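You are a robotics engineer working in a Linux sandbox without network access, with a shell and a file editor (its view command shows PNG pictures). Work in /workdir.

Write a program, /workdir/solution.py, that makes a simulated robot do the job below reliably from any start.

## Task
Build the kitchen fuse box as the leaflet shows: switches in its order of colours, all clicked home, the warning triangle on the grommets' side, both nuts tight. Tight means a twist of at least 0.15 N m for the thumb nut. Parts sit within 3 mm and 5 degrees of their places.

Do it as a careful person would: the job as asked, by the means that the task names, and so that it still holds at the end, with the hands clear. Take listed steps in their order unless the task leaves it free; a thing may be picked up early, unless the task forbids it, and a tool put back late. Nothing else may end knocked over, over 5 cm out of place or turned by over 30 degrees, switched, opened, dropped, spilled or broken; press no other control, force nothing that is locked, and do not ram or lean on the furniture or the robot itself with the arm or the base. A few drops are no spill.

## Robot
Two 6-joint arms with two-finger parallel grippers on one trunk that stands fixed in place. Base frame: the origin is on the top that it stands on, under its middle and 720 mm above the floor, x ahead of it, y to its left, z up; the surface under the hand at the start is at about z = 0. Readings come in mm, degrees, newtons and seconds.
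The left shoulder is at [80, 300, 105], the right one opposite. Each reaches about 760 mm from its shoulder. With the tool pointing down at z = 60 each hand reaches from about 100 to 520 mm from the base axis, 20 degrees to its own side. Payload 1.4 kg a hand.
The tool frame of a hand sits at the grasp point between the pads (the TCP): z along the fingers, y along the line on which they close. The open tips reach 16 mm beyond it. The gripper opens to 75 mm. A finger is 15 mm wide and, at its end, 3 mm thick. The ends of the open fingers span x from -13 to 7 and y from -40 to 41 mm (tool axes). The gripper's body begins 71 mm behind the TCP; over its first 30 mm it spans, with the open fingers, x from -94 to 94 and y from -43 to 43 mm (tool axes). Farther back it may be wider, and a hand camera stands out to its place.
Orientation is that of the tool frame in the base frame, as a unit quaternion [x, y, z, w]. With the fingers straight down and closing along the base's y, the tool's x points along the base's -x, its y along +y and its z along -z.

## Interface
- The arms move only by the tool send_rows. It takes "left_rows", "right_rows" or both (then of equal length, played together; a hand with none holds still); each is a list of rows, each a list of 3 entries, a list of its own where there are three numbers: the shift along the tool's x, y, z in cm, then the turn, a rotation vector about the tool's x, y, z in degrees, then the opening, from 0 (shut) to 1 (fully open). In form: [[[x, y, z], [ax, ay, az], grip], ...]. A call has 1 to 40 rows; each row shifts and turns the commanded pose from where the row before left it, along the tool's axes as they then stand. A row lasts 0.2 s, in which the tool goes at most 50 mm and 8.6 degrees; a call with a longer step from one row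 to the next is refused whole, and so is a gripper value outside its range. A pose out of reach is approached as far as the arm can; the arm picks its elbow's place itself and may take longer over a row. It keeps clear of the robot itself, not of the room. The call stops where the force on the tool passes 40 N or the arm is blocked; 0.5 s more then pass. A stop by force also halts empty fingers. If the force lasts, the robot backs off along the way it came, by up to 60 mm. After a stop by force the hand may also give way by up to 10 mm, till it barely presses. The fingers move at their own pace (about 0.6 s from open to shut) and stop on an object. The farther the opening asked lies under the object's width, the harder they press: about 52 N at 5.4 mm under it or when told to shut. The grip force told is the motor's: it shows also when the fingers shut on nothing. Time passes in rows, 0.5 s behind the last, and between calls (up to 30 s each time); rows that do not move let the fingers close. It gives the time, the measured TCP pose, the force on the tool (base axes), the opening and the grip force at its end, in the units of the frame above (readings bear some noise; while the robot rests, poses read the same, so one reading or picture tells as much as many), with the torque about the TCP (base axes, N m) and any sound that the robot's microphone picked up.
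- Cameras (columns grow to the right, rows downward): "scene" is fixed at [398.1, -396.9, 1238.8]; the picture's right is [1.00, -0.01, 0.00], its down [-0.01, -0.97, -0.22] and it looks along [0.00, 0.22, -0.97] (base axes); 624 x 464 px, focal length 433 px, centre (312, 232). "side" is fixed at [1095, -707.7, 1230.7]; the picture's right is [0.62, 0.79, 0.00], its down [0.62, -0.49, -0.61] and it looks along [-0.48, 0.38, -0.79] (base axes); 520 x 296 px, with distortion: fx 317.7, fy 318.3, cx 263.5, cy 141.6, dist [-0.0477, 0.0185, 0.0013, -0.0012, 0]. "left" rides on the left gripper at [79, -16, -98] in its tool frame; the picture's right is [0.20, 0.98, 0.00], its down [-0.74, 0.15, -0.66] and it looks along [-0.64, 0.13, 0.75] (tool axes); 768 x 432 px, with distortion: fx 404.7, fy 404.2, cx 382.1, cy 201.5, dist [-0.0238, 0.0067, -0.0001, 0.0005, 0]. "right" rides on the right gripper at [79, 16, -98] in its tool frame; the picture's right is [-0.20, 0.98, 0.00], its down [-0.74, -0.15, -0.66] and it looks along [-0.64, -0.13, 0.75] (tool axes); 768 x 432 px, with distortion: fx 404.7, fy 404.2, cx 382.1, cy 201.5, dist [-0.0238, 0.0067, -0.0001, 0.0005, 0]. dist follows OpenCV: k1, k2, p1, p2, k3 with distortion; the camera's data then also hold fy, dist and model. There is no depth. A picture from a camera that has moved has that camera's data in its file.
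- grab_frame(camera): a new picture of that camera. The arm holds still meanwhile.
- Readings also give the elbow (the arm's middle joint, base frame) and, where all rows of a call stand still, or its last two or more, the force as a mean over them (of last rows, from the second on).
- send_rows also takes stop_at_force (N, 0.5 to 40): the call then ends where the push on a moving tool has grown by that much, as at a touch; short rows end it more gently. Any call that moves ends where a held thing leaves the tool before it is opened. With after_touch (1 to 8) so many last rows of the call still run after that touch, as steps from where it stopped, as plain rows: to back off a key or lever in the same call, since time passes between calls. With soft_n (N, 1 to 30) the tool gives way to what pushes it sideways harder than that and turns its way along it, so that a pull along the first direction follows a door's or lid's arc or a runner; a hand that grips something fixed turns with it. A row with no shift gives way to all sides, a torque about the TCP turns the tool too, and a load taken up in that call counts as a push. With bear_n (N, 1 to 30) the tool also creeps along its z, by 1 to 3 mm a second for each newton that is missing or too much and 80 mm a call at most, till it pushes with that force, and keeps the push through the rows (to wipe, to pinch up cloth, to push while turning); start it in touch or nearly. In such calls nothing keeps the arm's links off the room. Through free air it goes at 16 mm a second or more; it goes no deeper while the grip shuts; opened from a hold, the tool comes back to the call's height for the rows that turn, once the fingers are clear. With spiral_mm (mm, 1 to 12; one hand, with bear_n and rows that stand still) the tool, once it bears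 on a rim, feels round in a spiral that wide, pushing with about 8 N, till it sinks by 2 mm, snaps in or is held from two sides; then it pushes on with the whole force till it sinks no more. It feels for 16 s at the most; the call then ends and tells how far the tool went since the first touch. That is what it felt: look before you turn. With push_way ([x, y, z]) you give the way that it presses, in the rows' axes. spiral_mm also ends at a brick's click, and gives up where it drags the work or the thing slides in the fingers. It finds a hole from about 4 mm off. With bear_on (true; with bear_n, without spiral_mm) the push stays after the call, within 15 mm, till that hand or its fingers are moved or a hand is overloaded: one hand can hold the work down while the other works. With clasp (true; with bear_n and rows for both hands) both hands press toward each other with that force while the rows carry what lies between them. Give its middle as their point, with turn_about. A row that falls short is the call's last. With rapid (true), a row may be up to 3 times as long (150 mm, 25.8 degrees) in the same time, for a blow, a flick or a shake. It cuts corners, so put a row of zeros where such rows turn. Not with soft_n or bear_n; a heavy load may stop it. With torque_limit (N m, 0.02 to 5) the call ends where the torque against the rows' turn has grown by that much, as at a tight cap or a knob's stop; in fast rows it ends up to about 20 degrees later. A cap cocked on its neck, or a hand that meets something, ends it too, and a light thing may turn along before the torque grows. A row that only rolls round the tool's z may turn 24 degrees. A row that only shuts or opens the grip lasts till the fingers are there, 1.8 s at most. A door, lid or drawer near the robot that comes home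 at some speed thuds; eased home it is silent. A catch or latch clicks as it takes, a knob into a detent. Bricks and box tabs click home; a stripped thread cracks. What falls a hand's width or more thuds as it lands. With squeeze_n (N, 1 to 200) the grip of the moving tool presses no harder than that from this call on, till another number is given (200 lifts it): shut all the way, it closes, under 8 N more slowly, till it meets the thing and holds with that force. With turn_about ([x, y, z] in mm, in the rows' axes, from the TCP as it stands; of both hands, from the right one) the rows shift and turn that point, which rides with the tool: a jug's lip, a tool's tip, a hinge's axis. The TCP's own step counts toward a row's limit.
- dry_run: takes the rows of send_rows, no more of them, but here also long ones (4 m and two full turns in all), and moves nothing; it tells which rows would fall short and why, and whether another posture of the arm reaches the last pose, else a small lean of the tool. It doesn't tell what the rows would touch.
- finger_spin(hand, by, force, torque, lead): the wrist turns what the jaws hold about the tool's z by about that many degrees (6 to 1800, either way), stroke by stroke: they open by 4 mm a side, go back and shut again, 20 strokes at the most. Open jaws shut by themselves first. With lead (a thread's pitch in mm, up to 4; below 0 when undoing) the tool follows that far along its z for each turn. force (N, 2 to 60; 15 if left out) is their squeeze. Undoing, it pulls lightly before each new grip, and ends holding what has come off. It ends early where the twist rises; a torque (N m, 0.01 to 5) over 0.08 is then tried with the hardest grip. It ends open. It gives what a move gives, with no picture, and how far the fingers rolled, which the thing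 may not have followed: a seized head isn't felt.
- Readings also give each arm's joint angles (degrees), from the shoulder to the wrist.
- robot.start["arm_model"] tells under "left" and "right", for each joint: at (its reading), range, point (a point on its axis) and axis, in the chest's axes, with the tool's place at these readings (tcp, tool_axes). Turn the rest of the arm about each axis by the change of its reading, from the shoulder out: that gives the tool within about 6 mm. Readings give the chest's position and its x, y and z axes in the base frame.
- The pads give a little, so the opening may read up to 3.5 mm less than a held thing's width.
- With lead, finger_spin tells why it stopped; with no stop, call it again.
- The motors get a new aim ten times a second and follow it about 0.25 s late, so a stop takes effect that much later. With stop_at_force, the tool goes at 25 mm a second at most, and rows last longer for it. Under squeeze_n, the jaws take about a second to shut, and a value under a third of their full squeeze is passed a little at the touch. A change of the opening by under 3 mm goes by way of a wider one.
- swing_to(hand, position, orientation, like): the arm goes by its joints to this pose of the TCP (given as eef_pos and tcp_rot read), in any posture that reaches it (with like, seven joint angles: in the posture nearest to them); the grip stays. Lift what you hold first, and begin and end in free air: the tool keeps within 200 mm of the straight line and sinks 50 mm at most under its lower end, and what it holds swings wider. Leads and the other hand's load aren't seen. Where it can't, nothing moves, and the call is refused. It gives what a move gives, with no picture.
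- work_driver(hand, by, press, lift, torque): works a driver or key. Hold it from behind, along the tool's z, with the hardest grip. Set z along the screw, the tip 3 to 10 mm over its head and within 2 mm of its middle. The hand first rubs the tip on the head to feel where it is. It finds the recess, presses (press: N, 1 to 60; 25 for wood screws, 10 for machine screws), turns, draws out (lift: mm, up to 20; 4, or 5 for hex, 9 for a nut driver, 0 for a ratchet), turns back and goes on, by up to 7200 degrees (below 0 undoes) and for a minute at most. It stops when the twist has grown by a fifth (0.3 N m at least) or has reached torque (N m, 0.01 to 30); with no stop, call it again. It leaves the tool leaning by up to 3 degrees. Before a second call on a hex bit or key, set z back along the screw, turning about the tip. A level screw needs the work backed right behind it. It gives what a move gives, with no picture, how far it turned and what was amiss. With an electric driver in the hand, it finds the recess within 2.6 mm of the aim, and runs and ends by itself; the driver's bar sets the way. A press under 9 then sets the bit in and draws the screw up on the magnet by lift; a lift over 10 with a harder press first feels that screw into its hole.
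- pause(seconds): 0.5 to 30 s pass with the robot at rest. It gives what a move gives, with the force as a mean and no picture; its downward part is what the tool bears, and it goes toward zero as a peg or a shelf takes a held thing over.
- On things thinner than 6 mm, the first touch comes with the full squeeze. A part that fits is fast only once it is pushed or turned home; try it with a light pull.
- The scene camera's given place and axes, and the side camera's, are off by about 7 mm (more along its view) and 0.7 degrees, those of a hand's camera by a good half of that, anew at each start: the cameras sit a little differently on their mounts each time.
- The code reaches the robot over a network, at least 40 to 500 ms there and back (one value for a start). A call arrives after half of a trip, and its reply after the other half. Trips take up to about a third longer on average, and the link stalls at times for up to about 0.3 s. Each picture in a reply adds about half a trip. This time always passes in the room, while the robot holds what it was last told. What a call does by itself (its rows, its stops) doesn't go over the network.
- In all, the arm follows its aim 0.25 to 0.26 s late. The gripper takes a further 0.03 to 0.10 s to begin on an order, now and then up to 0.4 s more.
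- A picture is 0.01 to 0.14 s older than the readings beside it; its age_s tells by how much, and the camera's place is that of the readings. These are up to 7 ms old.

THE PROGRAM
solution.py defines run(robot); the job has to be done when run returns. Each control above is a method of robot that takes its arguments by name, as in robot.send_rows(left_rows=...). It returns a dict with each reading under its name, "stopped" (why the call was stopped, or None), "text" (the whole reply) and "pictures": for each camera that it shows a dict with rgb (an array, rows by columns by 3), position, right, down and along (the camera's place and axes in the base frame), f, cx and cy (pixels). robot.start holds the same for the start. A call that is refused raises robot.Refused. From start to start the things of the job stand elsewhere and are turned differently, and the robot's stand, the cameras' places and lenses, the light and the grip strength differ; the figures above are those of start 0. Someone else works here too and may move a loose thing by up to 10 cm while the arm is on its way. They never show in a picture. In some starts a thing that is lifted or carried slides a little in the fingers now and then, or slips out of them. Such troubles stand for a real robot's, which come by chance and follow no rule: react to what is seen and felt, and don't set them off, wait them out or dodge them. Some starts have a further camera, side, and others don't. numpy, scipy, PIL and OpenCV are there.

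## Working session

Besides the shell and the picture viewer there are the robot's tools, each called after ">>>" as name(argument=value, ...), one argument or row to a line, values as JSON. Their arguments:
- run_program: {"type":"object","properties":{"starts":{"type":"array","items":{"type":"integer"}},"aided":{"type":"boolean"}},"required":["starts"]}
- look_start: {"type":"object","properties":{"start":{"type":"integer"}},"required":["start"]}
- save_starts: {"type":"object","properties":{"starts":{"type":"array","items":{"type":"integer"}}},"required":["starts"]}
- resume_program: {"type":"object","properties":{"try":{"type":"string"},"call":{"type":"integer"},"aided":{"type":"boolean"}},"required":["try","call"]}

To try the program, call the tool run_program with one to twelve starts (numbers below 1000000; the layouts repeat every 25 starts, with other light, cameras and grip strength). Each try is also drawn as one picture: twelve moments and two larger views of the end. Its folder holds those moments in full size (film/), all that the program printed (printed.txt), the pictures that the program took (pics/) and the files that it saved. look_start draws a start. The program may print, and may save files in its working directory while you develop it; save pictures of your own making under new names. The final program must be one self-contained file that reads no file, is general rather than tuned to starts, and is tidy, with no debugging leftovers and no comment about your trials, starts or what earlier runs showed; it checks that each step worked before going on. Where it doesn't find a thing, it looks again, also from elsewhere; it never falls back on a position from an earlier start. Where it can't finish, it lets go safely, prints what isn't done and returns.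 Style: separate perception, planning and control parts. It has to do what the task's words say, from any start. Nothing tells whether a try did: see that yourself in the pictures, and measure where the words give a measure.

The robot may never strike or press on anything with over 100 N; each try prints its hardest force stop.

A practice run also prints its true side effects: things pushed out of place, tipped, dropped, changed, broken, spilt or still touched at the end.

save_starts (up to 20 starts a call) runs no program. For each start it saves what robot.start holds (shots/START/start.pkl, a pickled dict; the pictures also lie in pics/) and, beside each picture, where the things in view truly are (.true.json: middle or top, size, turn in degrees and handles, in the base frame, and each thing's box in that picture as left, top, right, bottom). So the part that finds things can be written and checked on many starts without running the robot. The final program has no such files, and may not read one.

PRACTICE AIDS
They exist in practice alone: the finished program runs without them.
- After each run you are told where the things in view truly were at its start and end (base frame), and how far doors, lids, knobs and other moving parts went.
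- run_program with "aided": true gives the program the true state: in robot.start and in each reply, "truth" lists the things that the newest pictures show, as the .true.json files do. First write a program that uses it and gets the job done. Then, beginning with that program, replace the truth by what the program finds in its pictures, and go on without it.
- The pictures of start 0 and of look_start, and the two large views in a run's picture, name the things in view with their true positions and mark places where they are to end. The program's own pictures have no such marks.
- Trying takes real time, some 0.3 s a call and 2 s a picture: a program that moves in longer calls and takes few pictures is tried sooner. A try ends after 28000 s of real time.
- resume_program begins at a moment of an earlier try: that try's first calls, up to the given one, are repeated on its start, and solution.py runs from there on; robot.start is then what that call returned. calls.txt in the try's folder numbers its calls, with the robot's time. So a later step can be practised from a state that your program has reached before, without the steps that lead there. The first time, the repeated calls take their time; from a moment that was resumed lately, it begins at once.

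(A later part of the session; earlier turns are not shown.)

```bash
cd /workdir; cat src/30_views.py src/35_fitting.py
```

```text
# ======================================================================================================
# Perception: pictures and the evidence in them
# ======================================================================================================


def tone(rgb):
    """Log brightness and two opponent colour values."""
    rgb = np.asarray(rgb, np.float32)
    level = rgb.mean(-1) + 8
    red, green, blue = rgb[..., 0], rgb[..., 1], rgb[..., 2]
    return np.stack([np.log(level), (red - green) / level, ((red + green) / 2 - blue) / level], -1)


def colour_misfit(seen, expected):
    """Squared, normalised distance between tones, with room for shade."""
    strength = np.linalg.norm(expected[..., 1:], axis=-1)
    along = expected[..., 1:] / (strength[..., None] + 1e-6)
    change = seen[..., 1:] - expected[..., 1:]
    radial = (change * along).sum(-1)
    across = (change ** 2).sum(-1) - radial ** 2
    light = seen[..., 0] - expected[..., 0]
    return ((radial / (0.08 + 0.22 * strength)) ** 2 + across / (0.07 + 0.08 * strength) ** 2
            + (light / np.where(light < 0, 0.5, 0.35)) ** 2)


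class View:
    """One picture with its lens, its camera's pose and its colours balanced."""

    def __init__(self, picture, gains=None):
        self.pose = frame([picture[k] for k in ('right', 'down', 'along')], picture['position'])
        self.focal = np.array([picture['f'], picture.get('fy', picture['f'])], float)
        self.centre = np.array([picture['cx'], picture['cy']], float)
        self.dist = np.array(picture.get('dist', [0] * 5), float)
        raw = np.asarray(picture['rgb'], np.float32)
        self.size = np.array(raw.shape[1::-1])
        self.gains = wood_gains(raw, gains)
        self.camera = None
        self.rgb = raw * self.gains.astype(np.float32)

    def pixels(self, points):
        """Pixel places of points given in the camera's frame."""
        depth = np.maximum(points[..., 2], 1.0)
        x, y = points[..., 0] / depth, points[..., 1] / depth
        k1, k2, p1, p2 = self.dist[:4]
        r2 = np.minimum(x * x + y * y, 3.0)
        radial = 1 + r2 * (k1 + k2 * r2)
        bent = [x * radial + 2 * p1 * x * y + p2 * (r2 + 2 * x * x), y * radial + p1 * (r2 + 2 * y * y) + 2 * p2 * x * y]
        return np.stack(bent, -1) * self.focal + self.centre

    def project(self, points):
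        return self.pixels(apply(inverse(self.pose), points))

    def rays(self, pixels):
        matrix = np.array([[self.focal[0], 0, self.centre[0]], [0, self.focal[1], self.centre[1]], [0, 0, 1]])
        flat = cv2.undistortPoints(np.array(pixels, float).reshape(-1, 1, 2), matrix, self.dist).reshape(-1, 2)
        return unit(np.c_[flat, np.ones(len(flat))]) @ self.pose[:3, :3].T

    def on_level(self, pixels, height):
        """Where the rays through the pixels meet a level plane."""
        rays = self.rays(pixels)
        return self.pose[:3, 3] + rays * (height - self.pose[2, 3]) / np.minimum(rays[:, 2:], -0.02)

    def inside(self, pixels, margin=2):
        return ((pixels >= margin) & (pixels <= self.size - 1 - margin)).all(-1)

    def sample(self, pixels):
        """Colours at an array of rows by columns of pixel places."""
        return cv2.remap(self.rgb, pixels.astype(np.float32), None, cv2.INTER_LINEAR, borderMode=cv2.BORDER_REPLICATE)


def wood_gains(rgb, before):
    """Factors for the colour channels that give the table its usual colour; those from before where little of it shows."""
    colours = cv2.blur(rgb, (5, 5))[::4, ::4].reshape(-1, 3)
    tones = tone(colours)
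    wooden = (tones[:, 1] > 0.1) & (tones[:, 1] < 0.45) & (tones[:, 2] > 0.17) & (tones[:, 2] < 0.65) & (tones[:, 0] > 3.8)
    if wooden.sum() < (50 if before is None else 700):
        return np.ones(3) if before is None else before
    return np.array(WOOD) / np.median(colours[wooden], 0)


def cast(things, origin, rays):
    """Distance, colour, face normal and index of the thing that each ray meets; the table is index -1."""
    depth = np.where(rays[:, 2] < -1e-3, -(origin[2] + 8) / np.minimum(rays[:, 2], -1e-3), 1e5)
    colour = np.tile(np.array(WOOD, float), (len(rays), 1))
    normal = np.tile([0.0, 0.0, 1.0], (len(rays), 1))
    owner = np.full(len(rays), -1)
    for index, thing in enumerate(things):
        offset = thing.middle - origin
        which = np.flatnonzero(offset @ offset - np.maximum(rays @ offset, 0) ** 2 < thing.shape.radius ** 2)
        if not len(which):
            continue
        reach, face = thing.shape.cast(apply(inverse(thing.pose), origin), rays[which] @ thing.pose[:3, :3])
        hit = reach < depth[which]
        which, face = which[hit], face[hit]
        depth[which], colour[which], owner[which] = reach[hit], thing.shape.colours[face], index
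        normal[which] = thing.shape.normals[face] @ thing.pose[:3, :3].T
    return depth, colour, normal, owner


def shaded(colour, normal):
    return colour * ([0.78, 0.75, 0.72] + np.abs(normal[:, 2:]) * [0.22, 0.25, 0.28])


class Outline:
    """The visible edge points of a thing, and how well the picture fits each at offsets across the edge."""

    def __init__(self, view, thing, others, reach, limit=450):
        origin = view.pose[:3, 3]
        points, directions, first, second, smooth = thing.shape.edges
        toward = apply(inverse(thing.pose), origin) - points
        facing = np.array([(first * toward).sum(1) > 0, (second * toward).sum(1) > 0])
        keep = np.where(smooth, facing[0] != facing[1], facing.any(0))
        placed = apply(thing.pose, points)
        directions = directions @ thing.pose[:3, :3].T
        rays = unit(placed - origin)
        sideways = np.cross(rays, directions)
        keep &= view.inside(view.project(placed), 4) & (rays @ view.pose[:3, 2] > 0.3)
        keep &= np.linalg.norm(sideways, axis=1) > 0.25
        index = np.flatnonzero(keep)
        if len(index) > 2 * limit:
            index = index[np.linspace(0, len(index) - 1, 2 * limit).astype(int)]
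        rays, sideways = rays[index], unit(sideways[index]) / view.focal[0]
        distance = np.linalg.norm(placed[index] - origin, axis=1)
        fan = np.concatenate([unit(rays + k * sideways) for k in (0, -1.3, 1.3, -3.5, 3.5)])
        depth, colour, normal, owner = (a.reshape(5, len(index), *a.shape[1:]) for a in cast([thing] + others, origin, fan))
        jump = np.abs(depth[1] - depth[2]) > 5 * distance / view.focal[0] + 4
        contrast = np.abs(colour[1] - colour[2]).max(1) > 15
        crease = (normal[1] * normal[2]).sum(1) < 0.8
        covered = ((owner > 0) & (depth < distance - 8)).any(0)
        keep = (depth[0] > distance - 0.4) & ~covered & (jump | contrast | crease) & (owner[1:3] == 0).any(0)
        self.index = index[keep]
        self.points = points[self.index]
        self.weight = np.where(contrast, 1.0, 0.4)[keep]
        self.sides = [tone(shaded(colour[k][keep], normal[k][keep])) for k in (1, 2)]
        self.pixels = view.project(placed[self.index])
        tangent = unit(view.project(placed[self.index] + 0.1 * directions[self.index]) - self.pixels)
        self.normals = np.c_[-tangent[:, 1], tangent[:, 0]]
        beside = view.project(origin + 100 * (rays + sideways)[keep]) - self.pixels
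        self.normals *= np.sign((self.normals * beside).sum(1))[:, None]
        self.reach = int(reach)
        if len(self.index):
            self._measure(view, tangent)

    def __len__(self):
        return len(self.index)

    def _measure(self, view, tangent):
        offsets = np.arange(-self.reach - 3, self.reach + 4)
        line = self.pixels[:, None] + offsets[None, :, None] * self.normals[:, None]
        profile = sum(view.sample(line + k * tangent[:, None]) for k in (-1.5, 0, 1.5)) / 3
        slope = np.linalg.norm(profile[:, 3:-1] - profile[:, 1:-3], axis=2)
        left, here, right = slope[:, :-2], slope[:, 1:-1], slope[:, 2:]
        before, after = tone(profile[:, 1:-5]), tone(profile[:, 5:-1])
        strength = here / (profile[:, 3:-3].mean(2) + 60)
        fit = strength ** 2 / (strength ** 2 + 0.1 ** 2)
        for seen, expected in zip((before, after), self.sides):
            fit *= 0.25 + 0.75 * np.exp(-colour_misfit(seen, expected[:, None]) / 6)
        step = (after - before) - (self.sides[1] - self.sides[0])[:, None]
        size = np.abs(self.sides[1] - self.sides[0])[:, None]
        fit *= 0.1 + 0.9 * np.exp(-((step / ([0.3, 0.1, 0.15] + 0.45 * size)) ** 2).sum(2) / 2)
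        peak = (here >= left) & (here > right) & view.inside(line[:, 3:-3])
        self.fit = np.where(peak, fit, 0)
        self.offsets = offsets[3:-3] + np.clip(0.5 * (right - left) / np.maximum(2 * here - left - right, 1e-6), -0.5, 0.5)

    def misses(self, view, pose):
        """How far the edge points lie along their normals from where they were, given a pose in the camera's frame."""
        return ((view.pixels(apply(pose, self.points)) - self.pixels) * self.normals).sum(1)

    def slopes(self, view, pose):
        """Change of those offsets with a twist of the thing in its own frame."""
        seen = apply(pose, self.points)
        pull = self.normals * view.focal / seen[:, 2:]
        pull = np.c_[pull, -(pull * seen[:, :2]).sum(1) / seen[:, 2]] @ pose[:3, :3]
        return np.c_[pull, np.cross(self.points, pull)]

    def match(self, misses, spread):
        """For each point the way to the edge that fits best, and the trust in it."""
        way = self.offsets - misses[:, None]
        chance = self.fit * np.exp(-0.5 * (way / spread) ** 2)
        best = chance.argmax(1)
        rows = np.arange(len(best))
        top = chance[rows, best]
        return way[rows, best], self.weight * top / (chance.sum(1) + 0.15)

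    def support(self, misses, spread=1.2):
        """Share of the outline that the picture bears out."""
        chance = (self.fit * np.exp(-0.5 * ((self.offsets - misses[:, None]) / spread) ** 2)).max(1)
        return float(self.weight @ np.minimum(chance / 0.4, 1) / self.weight.sum())


def likeness(tones, colour):
    """How much tones look like a colour, from 0 to 1."""
    return np.exp(-colour_misfit(tones, tone(np.array(colour) * [0.9, 0.88, 0.87])) / 4)


def template_search(view, shape, rests, centre, radius, screens, count=4):
    """Poses on the table near a centre at which the shape's colours fit the picture best, as (score, pose).

    The rests are the poses about the origin to try; the screens are things that may hide the shape.
    The radius may differ between x and y.
    """
    origin = view.pose[:3, 3]
    placed = [apply(rest, shape.corners) for rest in rests]
    level = float(np.mean([p[:, 2].min() + p[:, 2].max() for p in placed]) / 2)
    pitch = max(shape.radius / 22, np.linalg.norm(np.r_[centre, level] - origin) / view.focal[0])
    corners = np.vstack(placed) + np.r_[centre, 0] - origin
    shadow = origin[:2] + corners[:, :2] * (level - origin[2]) / np.minimum(corners[:, 2:], -20) - centre
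    half = int(min(np.abs(shadow).max(), 3 * shape.radius) / pitch) + 4
    span = (np.ones(2) * radius / pitch).astype(int) + 1

    def grid(cells):
        xs, ys = (middle + np.arange(-cell, cell + 1) * pitch for middle, cell in zip(centre, cells))
        return np.stack(np.meshgrid(xs, ys, [level]), -1)[:, :, 0]

    ground = grid(half + span)
    pixels = view.project(ground)
    tones = tone(view.sample(pixels))
    rays = unit(ground - origin).reshape(-1, 3)
    depth, _, _, owner = cast(screens, origin, rays)
    hidden = (owner >= 0) & (depth < np.linalg.norm(ground - origin, axis=2).ravel())
    shown = view.inside(pixels) & ~hidden.reshape(ground.shape[:2]) & ((ground - origin) @ view.pose[:3, 2] > 20)
    colours, labels = np.unique(shape.colours, axis=0, return_inverse=True)
    wood = likeness(tones, WOOD)
    likes = [likeness(tones, colour) for colour in colours]
    maps = [np.where(shown, like / (like + wood + 0.03), 0.3).astype(np.float32) for like in likes]
    rays = unit(grid((half, half)) - origin).reshape(-1, 3)
    results = []
    for rest in rests:
        pose = shift(*centre) @ rest
        depth, face = shape.cast(apply(inverse(pose), origin), rays @ pose[:3, :3])
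        label = np.where(np.isfinite(depth), labels[face], -1).reshape(2 * half + 1, -1)
        areas = np.bincount(label[label >= 0], minlength=len(colours))
        body = (label >= 0).astype(np.uint8)
        ring = (cv2.dilate(body, np.ones((7, 7))) - body).astype(np.float32)
        shares = np.sqrt(areas) / np.sqrt(areas).sum()
        score = 0
        for index in np.flatnonzero(areas):
            mask = ((label == index) * shares[index] / areas[index]).astype(np.float32)
            if index == areas.argmax():
                mask -= 0.4 * ring / ring.sum()
            score = score + cv2.matchTemplate(maps[index], mask, cv2.TM_CCORR)
        row, column = np.unravel_index(score.argmax(), score.shape)
        results.append((float(score.max()), shift(*((column, row) - span) * pitch) @ pose))
    best = []
    for score, pose in sorted(results, key=lambda result: -result[0]):
        if all(gap(pose, other)[0] > shape.radius / 4 or gap(pose, other)[1] > 16 for _, other in best):
            best.append((score, pose))
    return best[:count]

# ======================================================================================================
# Perception: fitting shapes to pictures
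# ======================================================================================================


class Fit:
    """A thing's pose as a picture shows it: the twist from the expected pose, and how sure that is."""

    def __init__(self, twist, information, support, cover, size):
        self.twist, self.information, self.support, self.cover, self.size = twist, information, support, cover, size

    @property
    def score(self):
        return self.support + self.cover

    @property
    def good(self):
        return self.size >= 20 and self.support > 0.27 and self.cover > 0.5 and self.score > 0.93

    def __repr__(self):
        return f'edges {self.support:.2f} of {self.size}, colours {self.cover:.2f}'


NO_FIT = Fit(np.zeros(6), np.zeros((6, 6)), 0.0, 0.0, 0)


def pixel_grid(view, thing, count):
    """About so many pixel places, in rows and columns, over where a thing shows."""
    pixels = view.project(apply(thing.pose, thing.shape.corners))
    low = np.clip(pixels.min(0), 2, view.size - 5)
    high = np.clip(pixels.max(0), low + 1, view.size - 3)
    step = max(1.0, np.sqrt(np.prod(high - low) / count))
    return np.stack(np.meshgrid(np.arange(low[0], high[0], step), np.arange(low[1], high[1], step)), -1)


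def colour_cover(view, thing, others):
    """Share of the thing's visible faces that show its colours, small faces counting for more."""
    grid = pixel_grid(view, thing, 1500)
    _, colour, normal, owner = cast([thing] + others, view.pose[:3, 3], view.rays(grid))
    own = owner == 0
    if own.sum() < 10:
        return 0.0
    seen = tone(view.sample(grid)).reshape(-1, 3)[own]
    misfit = colour_misfit(seen, tone(shaded(colour[own], normal[own])))
    agrees = np.exp(-(misfit / 10) ** 2) * np.where(colour_misfit(seen, tone(WOOD)) + 1 < misfit, 0.2, 1)
    labels = np.unique(colour[own], axis=0, return_inverse=True)[1]
    weights = np.bincount(labels)[labels] ** -0.5
    return float(weights @ agrees / weights.sum())


def preference(view, thing, rival, others):
    """How much better a thing suits the picture than a rival does, from -1 to 1, where their colours differ."""
    grid = pixel_grid(view, thing, 6000)
    seen, rays = tone(view.sample(grid)).reshape(-1, 3), view.rays(grid)
    first, second = (cast([candidate] + others, view.pose[:3, 3], rays) for candidate in (thing, rival))
    differ = np.abs(first[1] - second[1]).max(1) > 40
    misfits = [np.minimum(colour_misfit(seen[differ], tone(shaded(colour[differ], normal[differ]))), 4) for _, colour, normal, _ in (first, second)]
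    return float((misfits[1] - misfits[0]).sum() / 4 / (differ.sum() + 20))


def descend(view, outline, relative, twist, stiffness, spreads):
    """Gauss-Newton steps toward the edges in the picture, held back by a prior on the twist."""
    worth = 40 / (40 + len(outline)) / 0.5 ** 2
    for spread in spreads:
        pose = relative @ from_twist(twist)
        way, trust = outline.match(outline.misses(view, pose), spread)
        slopes = outline.slopes(view, pose)
        weighted = slopes * (trust * worth / spread ** 2)[:, None]
        information = weighted.T @ slopes
        twist = twist + np.linalg.solve(information + stiffness, weighted.T @ way - stiffness @ twist)
    return twist, information


def align(view, thing, others, prior, guess=np.zeros(6), within=14.0):
    """Fits a thing to a picture. The prior is the covariance of its twist; within bounds the search round the guess, in pixels."""
    relative = inverse(view.pose) @ thing.pose
    stiffness = np.linalg.inv(prior)
    guessed = Thing(thing.shape, thing.pose @ from_twist(guess))
    outline = Outline(view, guessed, others, 4, 120)
    if len(outline) < 10:
        return NO_FIT
    slopes = outline.slopes(view, relative)
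    search = np.linalg.inv(stiffness + slopes.T @ slopes / len(outline) / within ** 2)
    blur = float(np.sqrt(np.mean(((slopes @ search) * slopes).sum(1))))
    twist = guess
    if blur > 0.8:
        outline = Outline(view, guessed, others, min(3 * blur + 4, 36), 150)
        slopes = outline.slopes(view, relative)
        coarse = float(np.clip(blur / 3, 1.2, 3))
        kernel = np.exp(-0.5 * ((outline.offsets[:, None] - np.arange(-outline.reach, outline.reach + 1)[:, None]) / coarse) ** 2)
        table = np.minimum((outline.fit[:, None] * kernel).max(2), 0.5) * outline.weight[:, None]
        table[:, [0, -1]] = 0
        draws = np.random.default_rng(0).normal(size=(3000, 6)) * np.linspace(0, 1.5, 3000)[:, None]
        twists = draws @ np.linalg.cholesky(search).T
        misses = twists @ slopes.T
        cells = np.clip(np.rint(misses).astype(int) + outline.reach, 0, 2 * outline.reach)
        scores = table[np.arange(len(outline)), cells].sum(1) / outline.weight.sum() - 0.001 * (draws ** 2).sum(1)
        results = []
        for _ in range(5):
            best = scores.argmax()
            scores[np.sqrt(((misses - misses[best]) ** 2).mean(1)) < coarse] = -1
            twist = descend(view, outline, relative, guess + twists[best], stiffness, coarse * np.array([1.3, 1, 1, 0.7]))[0]
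            twist = descend(view, outline, relative, twist, stiffness, (1.2, 1))[0]
            support = outline.support(outline.misses(view, relative @ from_twist(twist)))
            results.append((support - 0.004 * twist @ stiffness @ twist, twist))
        twist = max(results, key=lambda result: result[0])[1]
    outline = Outline(view, Thing(thing.shape, thing.pose @ from_twist(twist)), others, 5)
    if len(outline) < 10:
        return NO_FIT
    twist, information = descend(view, outline, relative, twist, stiffness, (1.6, 1.2, 1, 1))
    support = outline.support(outline.misses(view, relative @ from_twist(twist)))
    cover = colour_cover(view, Thing(thing.shape, thing.pose @ from_twist(twist)), others)
    return Fit(twist, information, support, cover, len(outline))


def spreads(across, up, tilt, yaw):
    """Standard deviations of a twist, from mm and degrees."""
    return np.r_[across, across, up, np.radians([tilt, tilt, yaw])]


def covariance(spread, axes=np.eye(4)):
    """Covariance of a twist in a thing's frame, from standard deviations about a pose that is given in that frame."""
    return adjoint(axes) @ np.diag(np.square(spread)) @ adjoint(axes).T


class Belief:
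    """Joint uncertainty of all estimates: a Kalman filter over blocks of six numbers.

    Each block has an owner with a method correct(change) that holds the estimate itself.
    """

    def __init__(self):
        self.covariance = np.zeros((0, 0))
        self.slots = {}

    def reset(self, owner, spread):
        """Makes the owner's error independent of all others."""
        if owner not in self.slots:
            self.slots[owner] = slice(len(self.covariance), len(self.covariance) + 6)
            self.covariance = np.pad(self.covariance, (0, 6))
        self.fade(owner, np.zeros(6))
        self.loosen(owner, spread)

    def remove(self, owner):
        self.covariance = np.delete(np.delete(self.covariance, self.slots[owner], 0), self.slots.pop(owner), 1)
        self.slots = {other: slice(6 * index, 6 * index + 6) for index, other in enumerate(self.slots)}

    def fade(self, owner, factors):
        slot = self.slots[owner]
        self.covariance[slot] *= factors[:, None]
        self.covariance[:, slot] *= factors

    def loosen(self, owner, spread):
        """Adds a covariance matrix, or independent standard deviations."""
        slot = self.slots[owner]
        self.covariance[slot, slot] += spread if np.ndim(spread) == 2 else np.diag(np.square(spread))

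    def matrix(self, terms):
        result = np.zeros((6, len(self.covariance)))
        for owner, factor in terms:
            result[:, self.slots[owner]] += factor
        return result

    def spread(self, terms):
        """Covariance of a sum of (owner, matrix) terms."""
        matrix = self.matrix(terms)
        return matrix @ self.covariance @ matrix.T

    def rewrite(self, owner, terms):
        """Makes the owner's error the given sum of errors, as when a part changes hands."""
        change = np.eye(len(self.covariance))
        change[self.slots[owner]] = self.matrix(terms)
        self.covariance = change @ self.covariance @ change.T

    def update(self, terms, prior, fit):
        """Takes in a fit of the twist that the terms describe."""
        link = self.covariance @ self.matrix(terms).T
        change = link @ np.linalg.solve(prior, fit.twist)
        self.covariance -= link @ fit.information @ np.linalg.solve(np.eye(6) + prior @ fit.information, link.T)
        self.covariance = (self.covariance + self.covariance.T) / 2
        for owner, slot in self.slots.items():
            owner.correct(change[slot])


class Numbers:
    """Six estimated numbers."""

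    def __init__(self, belief, spread, value=0.0):
        self.value = np.zeros(6) + value
        belief.reset(self, np.array(spread, float))

    def correct(self, change):
        self.value += change


class Link:
    """An estimated pose, relative to the room, to a hand or to another link."""

    def __init__(self, belief, local, spread, parent=None):
        self.local, self.parent = local, parent
        belief.reset(self, spread)

    def correct(self, change):
        self.local = self.local @ from_twist(change)

    @property
    def pose(self):
        return self.local if self.parent is None else self.parent.pose @ self.local

    def terms(self):
        """The error of the pose, as a twist in its own frame, in terms of the estimates' errors."""
        inherited = [] if self.parent is None else carried(self.parent.terms(), self.local)
        return inherited + [(self, np.eye(6))]


def carried(terms, relative, sign=1):
    """The same twist, in a frame that lies at a relative pose."""
    return [(owner, sign * adjoint(inverse(relative)) @ factor) for owner, factor in terms]


class Hand:
    """Where a tool truly is, given its arm's joint readings and what the pictures have taught."""

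    SLACK = np.array([0.08, 0.08, 0.1, 0.15, 0.15, 0.15])

    def __init__(self, belief, start, side):
        self.belief, self.side = belief, side
        self.model = Kinematics(start, side)
        self.joints = self.model.home.copy()
        self.opening = start[side + '_grip_width']
        self.offset = Numbers(belief, [1.5, 1.5, 2, 2.5, 2.5, 3])
        self.sag = Numbers(belief, [0.001, 0.03, 0.04, 0.08, 0.15, 0.001], [0, 0.045, 0.04, 0.26, 0.25, 0])
        self.play = Numbers(belief, [0.001, 0.1, 0.001, 0.08, 0.08, 0.001], [0, 0.1, 0, 0.17, 0.17, 0])
        self.slack = Numbers(belief, self.SLACK)
        # The readings are about right at the start, whatever the joints' offsets: the arm's frame is shifted to suit.
        self.base = Link(belief, np.eye(4), covariance(np.r_[4, 4, 5, np.radians([0.25, 1.0, 0.01])], shift(*self.model.base)))
        cancelling = np.vstack([-self.model.tool[:3, :3] @ self.model.jacobian(self.joints)[:3], np.zeros((3, 6))])
        belief.rewrite(self.base, [(self.base, np.eye(6)), (self.offset, cancelling)])
        self.lens = View(start['pictures'][side])
        self.camera = Link(belief, inverse(self.model.tool) @ self.lens.pose, spreads(2.5, 3, 0.4, 0.4), self)

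    def error(self, joints):
        """True angles less readings; for an array of postures, with the sag of the present one."""
        weight = self.model.weight(joints if np.ndim(joints) == 1 else self.joints)
        return self.offset.value + self.slack.value + self.sag.value * weight + self.play.value * np.tanh(weight / 0.1)

    def pose_at(self, joints):
        return self.base.pose @ self.model.forward(joints + self.error(joints))

    @property
    def pose(self):
        return self.pose_at(self.joints)

    @property
    def shape(self):
        return hand_shape(round(self.opening, 1))

    @property
    def body(self):
        """Rough shapes of the arm behind the fingers."""
        points, camera = apply(self.base.pose, self.model.chain(self.joints + self.error(self.joints))[1]), self.camera.pose[:3, 3]
        palm = apply(self.pose, [-44, 0, -110])
        return [rod(*points[1:3], 60), rod(*points[2:4], 55), rod(points[3], palm, 60), rod(palm, camera, 28)]

    def terms(self):
        jacobian, weight = self.model.jacobian(self.joints + self.error(self.joints)), self.model.weight(self.joints)
        own = [(self.offset, jacobian), (self.slack, jacobian), (self.sag, jacobian * weight), (self.play, jacobian * np.tanh(weight / 0.1))]
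        return own + carried(self.base.terms(), inverse(self.base.pose) @ self.pose)

    def readings_for(self, pose):
        """The joint readings at which the tool truly has a pose, or each of an array of poses."""
        joints = self.model.solve(inverse(self.base.pose) @ pose)
        return joints - self.error(joints - self.offset.value)

    def moved_to(self, joints):
        """Takes in new readings; the farther a joint has turned, the less its slack is known."""
        kept = np.exp(-np.abs(joints - self.joints) / 12)
        self.slack.value *= kept
        self.belief.fade(self.slack, kept)
        self.belief.loosen(self.slack, self.SLACK * np.sqrt(1 - kept ** 2))
        self.joints = joints
```

```bash
cd /workdir; cat src/40_world.py src/42_search.py src/46_looking.py
```

```text
# ======================================================================================================
# Perception: what is where
# ======================================================================================================


def on_table(pose, across, yaw, up=0.2, tilt=0.2):
    """Covariance for a thing that rests on the table at about a pose."""
    return covariance(spreads(across, up, tilt, yaw), inverse(pose) @ shift(*pose[:3, 3]))


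class Piece(Link):
    """A thing whose pose is estimated; a part of the kit has a kind, and a score for its best sighting."""

    def __init__(self, belief, shape, pose, spread, kind=None):
        super().__init__(belief, pose, spread)
        self.shape, self.kind, self.score = shape, kind, 0.0

    @property
    def middle(self):
        return apply(self.pose, self.shape.middle)


class World:
    """The estimates of the hands, the box, the parts and what else stands on the table.

    Fences stand for ground that has not been surveyed: they are kept clear of, but hide nothing.
    """

    NOISE = np.diag(spreads(0.1, 0.1, 0.05, 0.05) ** 2)
    SLIP = np.r_[1, 0.15, 1, np.radians([0.5, 2.5, 0.5])]

    def __init__(self, robot, kinds):
        self.robot, self.kinds, self.belief = robot, kinds, Belief()
        self.hands = [Hand(self.belief, robot.start, side) for side in ('left', 'right')]
        self.box, self.parts, self.scenery, self.fences, self.gains = None, [], [], [], {}
        plate = Shape([block(both(36), both(100), (0, 20), BLACK), cylinder((0, 0), 26, (20, 120), BLACK)])
        self.fixtures = [rod(np.zeros(3), np.array([0, 0, 900.0]), 16), rod(np.zeros(3), np.array([0, 0, 45.0]), 45)]
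        self.fixtures += [Thing(plate, shift(*hand.model.base)) for hand in self.hands]

    def things(self, *left_out):
        pieces = [piece for piece in [self.box] + self.parts if piece is not None and piece not in left_out]
        return [Thing(piece.shape, piece.pose) for piece in pieces] + self.scenery + self.fixtures

    def screens(self, *left_out):
        """All that may hide a thing from a hand's camera."""
        return [Thing(hand.shape, hand.pose) for hand in self.hands] + self.things(*left_out)

    def space(self, *left_out):
        return Space(self.things(*left_out) + self.fences)

    def view(self, name, camera=None):
        """A new view from a camera; one that stands fixed is taken to be about where its picture says."""
        view = View(self.robot.grab_frame(camera=name)['pictures'][name], self.gains.get(name))
        view.camera = camera or Link(self.belief, view.pose, spreads(7, 10, 0.7, 0.7))
        view.arms = [part for hand in self.hands for part in hand.body + [Thing(hand.shape, hand.pose)]]
        view.pose, self.gains[name] = view.camera.pose, view.gains
        return view

    def look(self, hand):
        """A new view from a hand's camera; the fingers in it tell how the camera sits."""
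        view = self.view(hand.side, hand.camera)
        terms = carried([(hand.camera, np.eye(6))], inverse(hand.camera.local), -1)
        prior = self.belief.spread(terms) + 4 * self.NOISE
        held = [Thing(part.shape, part.pose) for part in self.parts if part.parent is hand]
        fit = align(view, Thing(hand.shape, hand.pose), held, prior)
        if fit.good:
            self.belief.update(terms, prior, fit)
        view.pose = hand.camera.pose
        return view

    def refine(self, view, piece, guess=None):
        """Fits a piece to a view, beginning at a guessed pose if there is one, and takes the fit in if it is good."""
        terms = piece.terms() + carried(view.camera.terms(), inverse(view.pose) @ piece.pose, -1)
        prior = self.belief.spread(terms) + self.NOISE
        twist = np.zeros(6) if guess is None else to_twist(inverse(piece.pose) @ guess)
        fit = align(view, Thing(piece.shape, piece.pose), self.screens(piece), prior, twist)
        if fit.good:
            self.belief.update(terms, prior, fit)
            view.pose, piece.score = view.camera.pose, max(piece.score, fit.score)
        return fit

    def add(self, kind, pose, spread):
        self.parts.append(Piece(self.belief, kind.shape, pose, spread, kind))
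        return self.parts[-1]

    def forget(self, part):
        self.parts.remove(part)
        self.belief.remove(part)

    def loose(self, kind=None):
        """The parts that are neither held nor in their seats, of one kind or of all."""
        return [part for part in self.parts if part.parent is None and kind in (None, part.kind)]

    def missing(self, kinds):
        return [kind for kind in kinds if sum(part.kind is kind for part in self.parts) < kind.count]

    def attach(self, part, hand, grasp):
        """The fingers have shut on a part, which centres it and turns it square between them."""
        miss = to_twist(inverse(part.pose @ grasp.pose) @ hand.pose) * [1, 0, 1, 0, 1, 0]
        part.parent, part.local = hand, inverse(grasp.pose @ from_twist(miss))
        self.belief.reset(part, covariance(self.SLIP + [0, 0.2, 0, 0.005, 0, 0.005], inverse(part.local) @ shift(*PAD)))

    def allow_slip(self, part, factor=1.0):
        self.belief.loosen(part, covariance(self.SLIP * factor, inverse(part.local) @ shift(*PAD)))

    def put_down(self, part):
        """A held part now rests on the table, in the way that is nearest to its pose."""
        part.local, part.parent = part.kind.laid(part.pose), None
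        self.belief.reset(part, on_table(part.local, 3, 4))

    def put_in(self, part):
        """A held part now sits in the box."""
        part.parent, part.local = self.box, inverse(self.box.pose) @ part.pose
        self.belief.reset(part, spreads(1.2, 1.2, 1, 1))

# ======================================================================================================
# Perception: finding things
# ======================================================================================================

TABLE = (-50, 740)
WORK_SPAN = 680
PALETTE = (WOOD, BRASS, COPPER, WHITE, GREY, SLATE, BLACK, TEAL, RED, ORANGE, YELLOW, GREEN, DEEP_GREEN, BLUE, DEEP_BLUE, PURPLE)
UNSURVEYED = Thing(Shape([block((-200, 900), both(1300), (0, 95), GREY),
                          prism('y', [(400, 95), (900, 95), (900, 190), (600, 190)], *both(1300), GREY)]), np.eye(4))


def rightness(view, shape, pose, screens):
    """How much better a shape suits a view at a pose than turned round."""
    return preference(view, Thing(shape, pose), Thing(shape, pose @ HALF_TURN), screens)


def best_fit(view, shape, candidates, screens, across):
    """The best good fit, and its pose, from candidate poses on the table; (NO_FIT, None) where there is none."""
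    def fitted(pose):
        fit = align(view, Thing(shape, pose), screens, on_table(pose, across, 5, across / 2, across / 4))
        return (fit, pose @ from_twist(fit.twist)) if fit.good else (NO_FIT, None)

    fit, pose = max(map(fitted, candidates), key=lambda result: result[0].score, default=(NO_FIT, None))
    return fitted(pose @ HALF_TURN) if fit.good and rightness(view, shape, pose, screens) < 0 else (fit, pose)


def find_box(view, screens, expected=None):
    """Where the fuse box's base is in a view, anywhere before the robot or about at an expected pose; None if it isn't."""
    if expected is None:
        centre, radius, yaws = np.array([330.0, 0]), (230, 420), range(0, 360, 10)
    else:
        centre, radius, yaws = expected[:2, 3], 90, yaw_of(expected) + np.arange(-15, 16, 5)
    shape = base_shape()
    found = template_search(view, shape, [turn('z', yaw) for yaw in yaws], centre, radius, screens)
    return best_fit(view, shape, [pose for _, pose in found], screens, 8 if expected is None else 16)[1]


def find_stands(view, box, screens):
    """The leaflet stands in a view; they face the robot."""
    stands, shapes, headings = [], [stand_shape(slope) for slope in (33.5, 27)], [turn('z', yaw) for yaw in range(-110, -69, 5)]
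    for _ in range(2):
        found = [(score, Thing(shape, pose)) for shape in shapes for y in (-600, 0, 600) for score, pose in
                 template_search(view, shape, headings, box[:2, 3] + [90, y], (130, 300), screens + stands, 1)]
        score, stand = max(found, key=lambda result: result[0])
        if score < 0.5:
            break
        stand.pose = stand.pose @ from_twist(align(view, stand, screens + stands, on_table(stand.pose, 12, 3)).twist)
        stands.append(stand)
    return stands


class Search:
    """Looks for parts in a view, where the known things do not explain what it shows."""

    STEP = 3
    RANGE = 540
    SURE = 1.1

    def __init__(self, world, view):
        self.world, self.view = world, view
        size = view.size // self.STEP
        self.pixels = (np.stack(np.meshgrid(np.arange(size[0]), np.arange(size[1])), -1) + 0.5) * self.STEP - 0.5
        self.rays = view.rays(self.pixels)
        tones = tone(cv2.resize(view.rgb, tuple(size), interpolation=cv2.INTER_AREA))
        self.likes = {colour: likeness(tones, colour) for colour in PALETTE}
        self.best = np.max(list(self.likes.values()), 0)
        ground = view.on_level(self.pixels, 20).reshape(size[1], size[0], 3)
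        distance = np.linalg.norm(ground - view.pose[:3, 3], axis=2)
        self.areas = (self.STEP * distance / view.focal[0]) ** 2
        self.open = (distance < self.RANGE) & (np.abs(ground[..., 1] - world.box.pose[1, 3]) < WORK_SPAN)
        self.open &= (ground[..., 0] > TABLE[0]) & (ground[..., 0] < TABLE[1] + 40)
        self._explain(world.things() + view.arms)

    def _explain(self, things):
        covered = cast(things, self.view.pose[:3, 3], self.rays)[3].reshape(self.open.shape) >= 0
        self.open &= cv2.dilate(covered.astype(np.uint8), np.ones((3, 3))) == 0

    def _seeds(self, kind):
        """The middles of the unexplained patches that have the kind's key colour and a likely size, largest first."""
        like = self.likes[kind.key]
        count, labels = cv2.connectedComponents((self.open & (like > 0.45) & (like > 0.7 * self.best)).astype(np.uint8))
        areas = np.bincount(labels.ravel(), self.areas.ravel())
        likely = [label for label in range(1, count) if 0.15 < areas[label] / kind.key_area < 5]
        return [self.pixels[labels == label].mean(0) for label in sorted(likely, key=lambda label: -areas[label])[:4]]

    def _sighting(self, kind, seed):
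        """The best fit of a kind whose key colour shows at a pixel, with its pose."""
        screens, found = self.world.screens(), []
        for rest in kind.rests:
            anchor = apply(rest, kind.key_point)
            yaws = range(0, 360 // len(kind.twins) if rest is kind.rests[0] else 360, 10)
            found += template_search(self.view, kind.shape, [turn('z', yaw) @ shift(*-anchor[:2]) @ rest for yaw in yaws],
                                     self.view.on_level(seed, anchor[2])[0, :2], 24, screens, 2)
        found.sort(key=lambda result: -result[0])
        return best_fit(self.view, kind.shape, [pose for score, pose in found[:3] if score > 0.3], screens, 4)

    def _clashes(self, kind, pose):
        points = apply(pose, kind.shape.skin)
        return any(thing.shape.distance(apply(inverse(thing.pose), points)).min() < -5 for thing in self.world.things())

    def _make_way(self, kind, score):
        """Tells whether one more part of a kind may be added, dropping a much less sure one if need be."""
        if self.world.missing([kind]):
            return True
        weakest = min(self.world.loose(kind), key=lambda part: part.score, default=None)
        if weakest is None or weakest.score > score - 0.1:
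            return False
        self.world.forget(weakest)
        return True

    def run(self):
        """Adds the parts that show to the world. Kinds of like colours compete for each patch."""
        for family in ('bright', 'dark', 'pale'):
            rivals = [kind for kind in self.world.kinds if kind.family == family]
            if not self.world.missing(rivals):
                continue
            sightings = [(*self._sighting(kind, seed), kind) for kind in rivals for seed in self._seeds(kind)]
            for fit, pose, kind in sorted(sightings, key=lambda sighting: -sighting[0].score):
                if fit.score > self.SURE and not self._clashes(kind, pose) and self._make_way(kind, fit.score):
                    part = self.world.add(kind, kind.laid(pose), on_table(kind.laid(pose), 10, 8))
                    if self.world.refine(self.view, part, pose).good:
                        self._explain([part])
                    else:
                        self.world.forget(part)


def review(world, view):
    """Checks the loose parts in a view, forgets those that are gone and looks for missing ones; gives those confirmed."""
    confirmed = []
    for part in sorted(world.loose(), key=lambda part: np.linalg.norm(part.middle - view.pose[:3, 3])):
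        if np.linalg.norm(part.middle - view.pose[:3, 3]) > Search.RANGE:
            break
        fit = world.refine(view, part)
        if not fit.good and fit.size >= 30:
            world.belief.loosen(part, on_table(part.pose, 4, 5))
            fit = world.refine(view, part)
        if fit.good and rightness(view, part.shape, part.pose, world.screens(part)) > -0.15:
            confirmed.append(part)
        elif fit.good or fit.size >= 30 and fit.cover < 0.45:
            world.forget(part)
    if world.missing(world.kinds):
        Search(world, view).run()
    return confirmed


class Ground:
    """What a series of views has shown of the table, cell by cell."""

    PITCH = 10

    def __init__(self, world):
        self.world = world
        xs, ys = np.arange(*TABLE, self.PITCH), np.arange(-WORK_SPAN, WORK_SPAN, self.PITCH) + world.box.pose[1, 3]
        self.cells = np.stack(np.meshgrid(xs, ys, [0]), -1)[:, :, 0]
        self.bare, self.pale = np.zeros((2,) + self.cells.shape[:2], bool)
        self.looks, self.sightings = np.zeros(self.bare.shape), []

    def _hidden(self, things, origin, which):
        hidden = np.zeros(which.shape, bool)
        hidden[which] = cast(things, origin, unit(self.cells[which] - origin))[3] >= 0
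        return hidden

    def take_in(self, view):
        origin, pixels = view.pose[:3, 3], view.project(self.cells)
        distance = np.linalg.norm(self.cells - origin, axis=2)
        shown = view.inside(pixels) & ((self.cells - origin) @ view.pose[:3, 2] > 0.3 * distance) & (origin[2] > 0.3 * distance)
        shown &= ~self._hidden(view.arms, origin, shown)
        tones = np.array([tone(view.sample(view.project(self.cells + [x, y, 0]))) for x in (-3, 3) for y in (-3, 3)])
        wood, white, grey = (likeness(tones, colour) for colour in (WOOD, WHITE, GREY))
        self.bare |= shown & ((wood > 0.2) & (wood > np.maximum(white, grey))).all(0)
        self.pale |= shown & (white > 0.6).all(0)
        self.looks += shown & (distance < Search.RANGE - 60)
        self.sightings.append((origin, shown))

    def _foreign(self):
        """The cells at which something showed that is neither the table nor a known thing, and those under known things."""
        things, foreign, taken = self.world.things(), np.zeros(self.bare.shape, bool), np.zeros(self.bare.shape, bool)
        for thing in things:
            footprint = cv2.convexHull(np.rint((apply(thing.pose, thing.shape.corners) - self.cells[0, 0])[:, :2] / self.PITCH).astype(np.int32))
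            taken |= cv2.fillConvexPoly(np.zeros(taken.shape, np.uint8), footprint, 1) > 0
        taken = cv2.dilate(taken.astype(np.uint8), np.ones((3, 3))) > 0
        for origin, shown in self.sightings:
            asked = shown & ~self.bare & ~taken & ~foreign
            foreign |= asked & ~self._hidden(things, origin, asked)
        return foreign, taken

    def next_target(self, near):
        """Points where a look is most likely to find something, with a liking for those close to a point."""
        foreign, taken = self._foreign()
        doubt = np.where(self.bare, 0.004, np.where(foreign, 1, 0.15)) * ~taken * 0.25 ** self.looks
        doubt /= 1 + (np.abs(self.cells[..., 1] - self.world.box.pose[1, 3]) / 560) ** 16
        chances = np.sqrt(cv2.GaussianBlur(doubt, (0, 0), 5)) / (1 + np.linalg.norm(self.cells - near, axis=2) / 400)
        around = np.linalg.norm(self.cells - self.cells.reshape(-1, 3)[chances.argmax()], axis=2)
        self.looks += 0.7 * (around < 80)
        weights = (doubt * np.exp(-(around / 110) ** 2)).ravel() + 1e-30
        return self.cells.reshape(-1, 3)[np.random.default_rng(0).choice(len(weights), 30, p=weights / weights.sum())] + [0, 0, 15]

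    def fences(self):
        """Blocks over foreign things, high ones over pale things, and beyond the ground that was surveyed."""
        foreign = cv2.morphologyEx(self._foreign()[0].astype(np.uint8), cv2.MORPH_OPEN, np.ones((3, 3))) > 0
        tall = cv2.morphologyEx((foreign & self.pale).astype(np.uint8), cv2.MORPH_OPEN, np.ones((5, 5))) > 0
        blocks = [block((-200, 900), (side * WORK_SPAN, side * 1300) + self.world.box.pose[1, [3, 3]], (0, 130), GREY) for side in (-1, 1)]
        for mask, height in ((foreign, 28), (tall, 150)):
            for column in range(0, mask.shape[1], 3):
                ends = np.flatnonzero(np.diff(np.r_[0, mask[:, column:column + 3].any(1), 0])).reshape(-1, 2)
                xs = self.cells[0, column, 0] + np.array([-0.5, 2.5]) * self.PITCH
                blocks += [block(xs, self.cells[0, 0, 1] + (run - 0.5) * self.PITCH, (0, height), GREY) for run in ends]
        return [Thing(Shape([solid]), np.eye(4)) for solid in blocks]

# ======================================================================================================
# Planning: where to look from
# ======================================================================================================

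GAZE = unit([0, -0.22, 1])
ATTITUDES = np.array([turn('z', heading) @ turn('y', pitch) @ turn('x', roll) @ DOWN for heading in range(0, 360, 20)
                      for pitch in range(-60, 49, 12) for roll in (-24, -12, 0, 12, 24)])


def in_sight(lens, camera, screens, points):
    """Which of the points a camera at a pose would see."""
    local = apply(inverse(camera), points)
    seen = (local[:, 2] > 40) & lens.inside(lens.pixels(local), 12)
    if seen.any():
        offsets = points[seen] - camera[:3, 3]
        seen[seen] = cast(screens, camera[:3, 3], unit(offsets))[0] > np.linalg.norm(offsets, axis=1) - 2
    return seen


def viewpoints(hand, space, things, points, distance, near, used=(), headroom=70):
    """Postures, best first, from which the hand's camera sees the points from about a distance.

    They lie close to a given posture, keep the fingers high and keep the camera off the places that were used.
    """
    centre, opening = points.mean(0), round(hand.opening)
    cameras = np.tile(ATTITUDES @ hand.camera.local, (6, 1, 1))
    rays, factors = cameras[:, :3, :3] @ GAZE, np.repeat([0.7, 0.85, 1, 1.2, 1.5, 2], len(ATTITUDES))
    cameras[:, :3, 3] = centre - rays * (distance * factors)[:, None]
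    tools = cameras @ inverse(hand.camera.local)
    costs = strain(hand, tools, opening) + 4 * np.abs(np.log(factors)) + 12 * np.maximum(rays[:, 2] + 0.75, 0)
    costs += (np.maximum(headroom + 16 - tools[:, 2, 3], 0) / 15) ** 2
    for place in used:
        costs += 8 * np.exp(-(np.linalg.norm(cameras[:, :3, 3] - place, axis=1) / 130) ** 2)
    alive = np.flatnonzero(np.isfinite(costs))
    joints = hand.readings_for(tools[alive])
    costs = costs[alive] + swept(hand, joints, near) / 130
    order = np.argsort(costs)[:200]
    room = space.clearance(tools[alive[order]], hand_hull(opening, 8))
    costs[order] += crowding(room - 10, 18)
    options = []
    for index in sorted(order, key=costs.__getitem__)[:40]:
        if np.isinf(costs[index]) or (options and costs[index] > min(options)[0] + 1.5):
            break
        screens = things + [Thing(hand_shape(opening), tools[alive[index]])]
        hidden = 1 - in_sight(hand.lens, cameras[alive[index]], screens, points).mean()
        options.append((costs[index] + 9 * hidden, index))
    return [joints[index] for _, index in sorted(options)]
```

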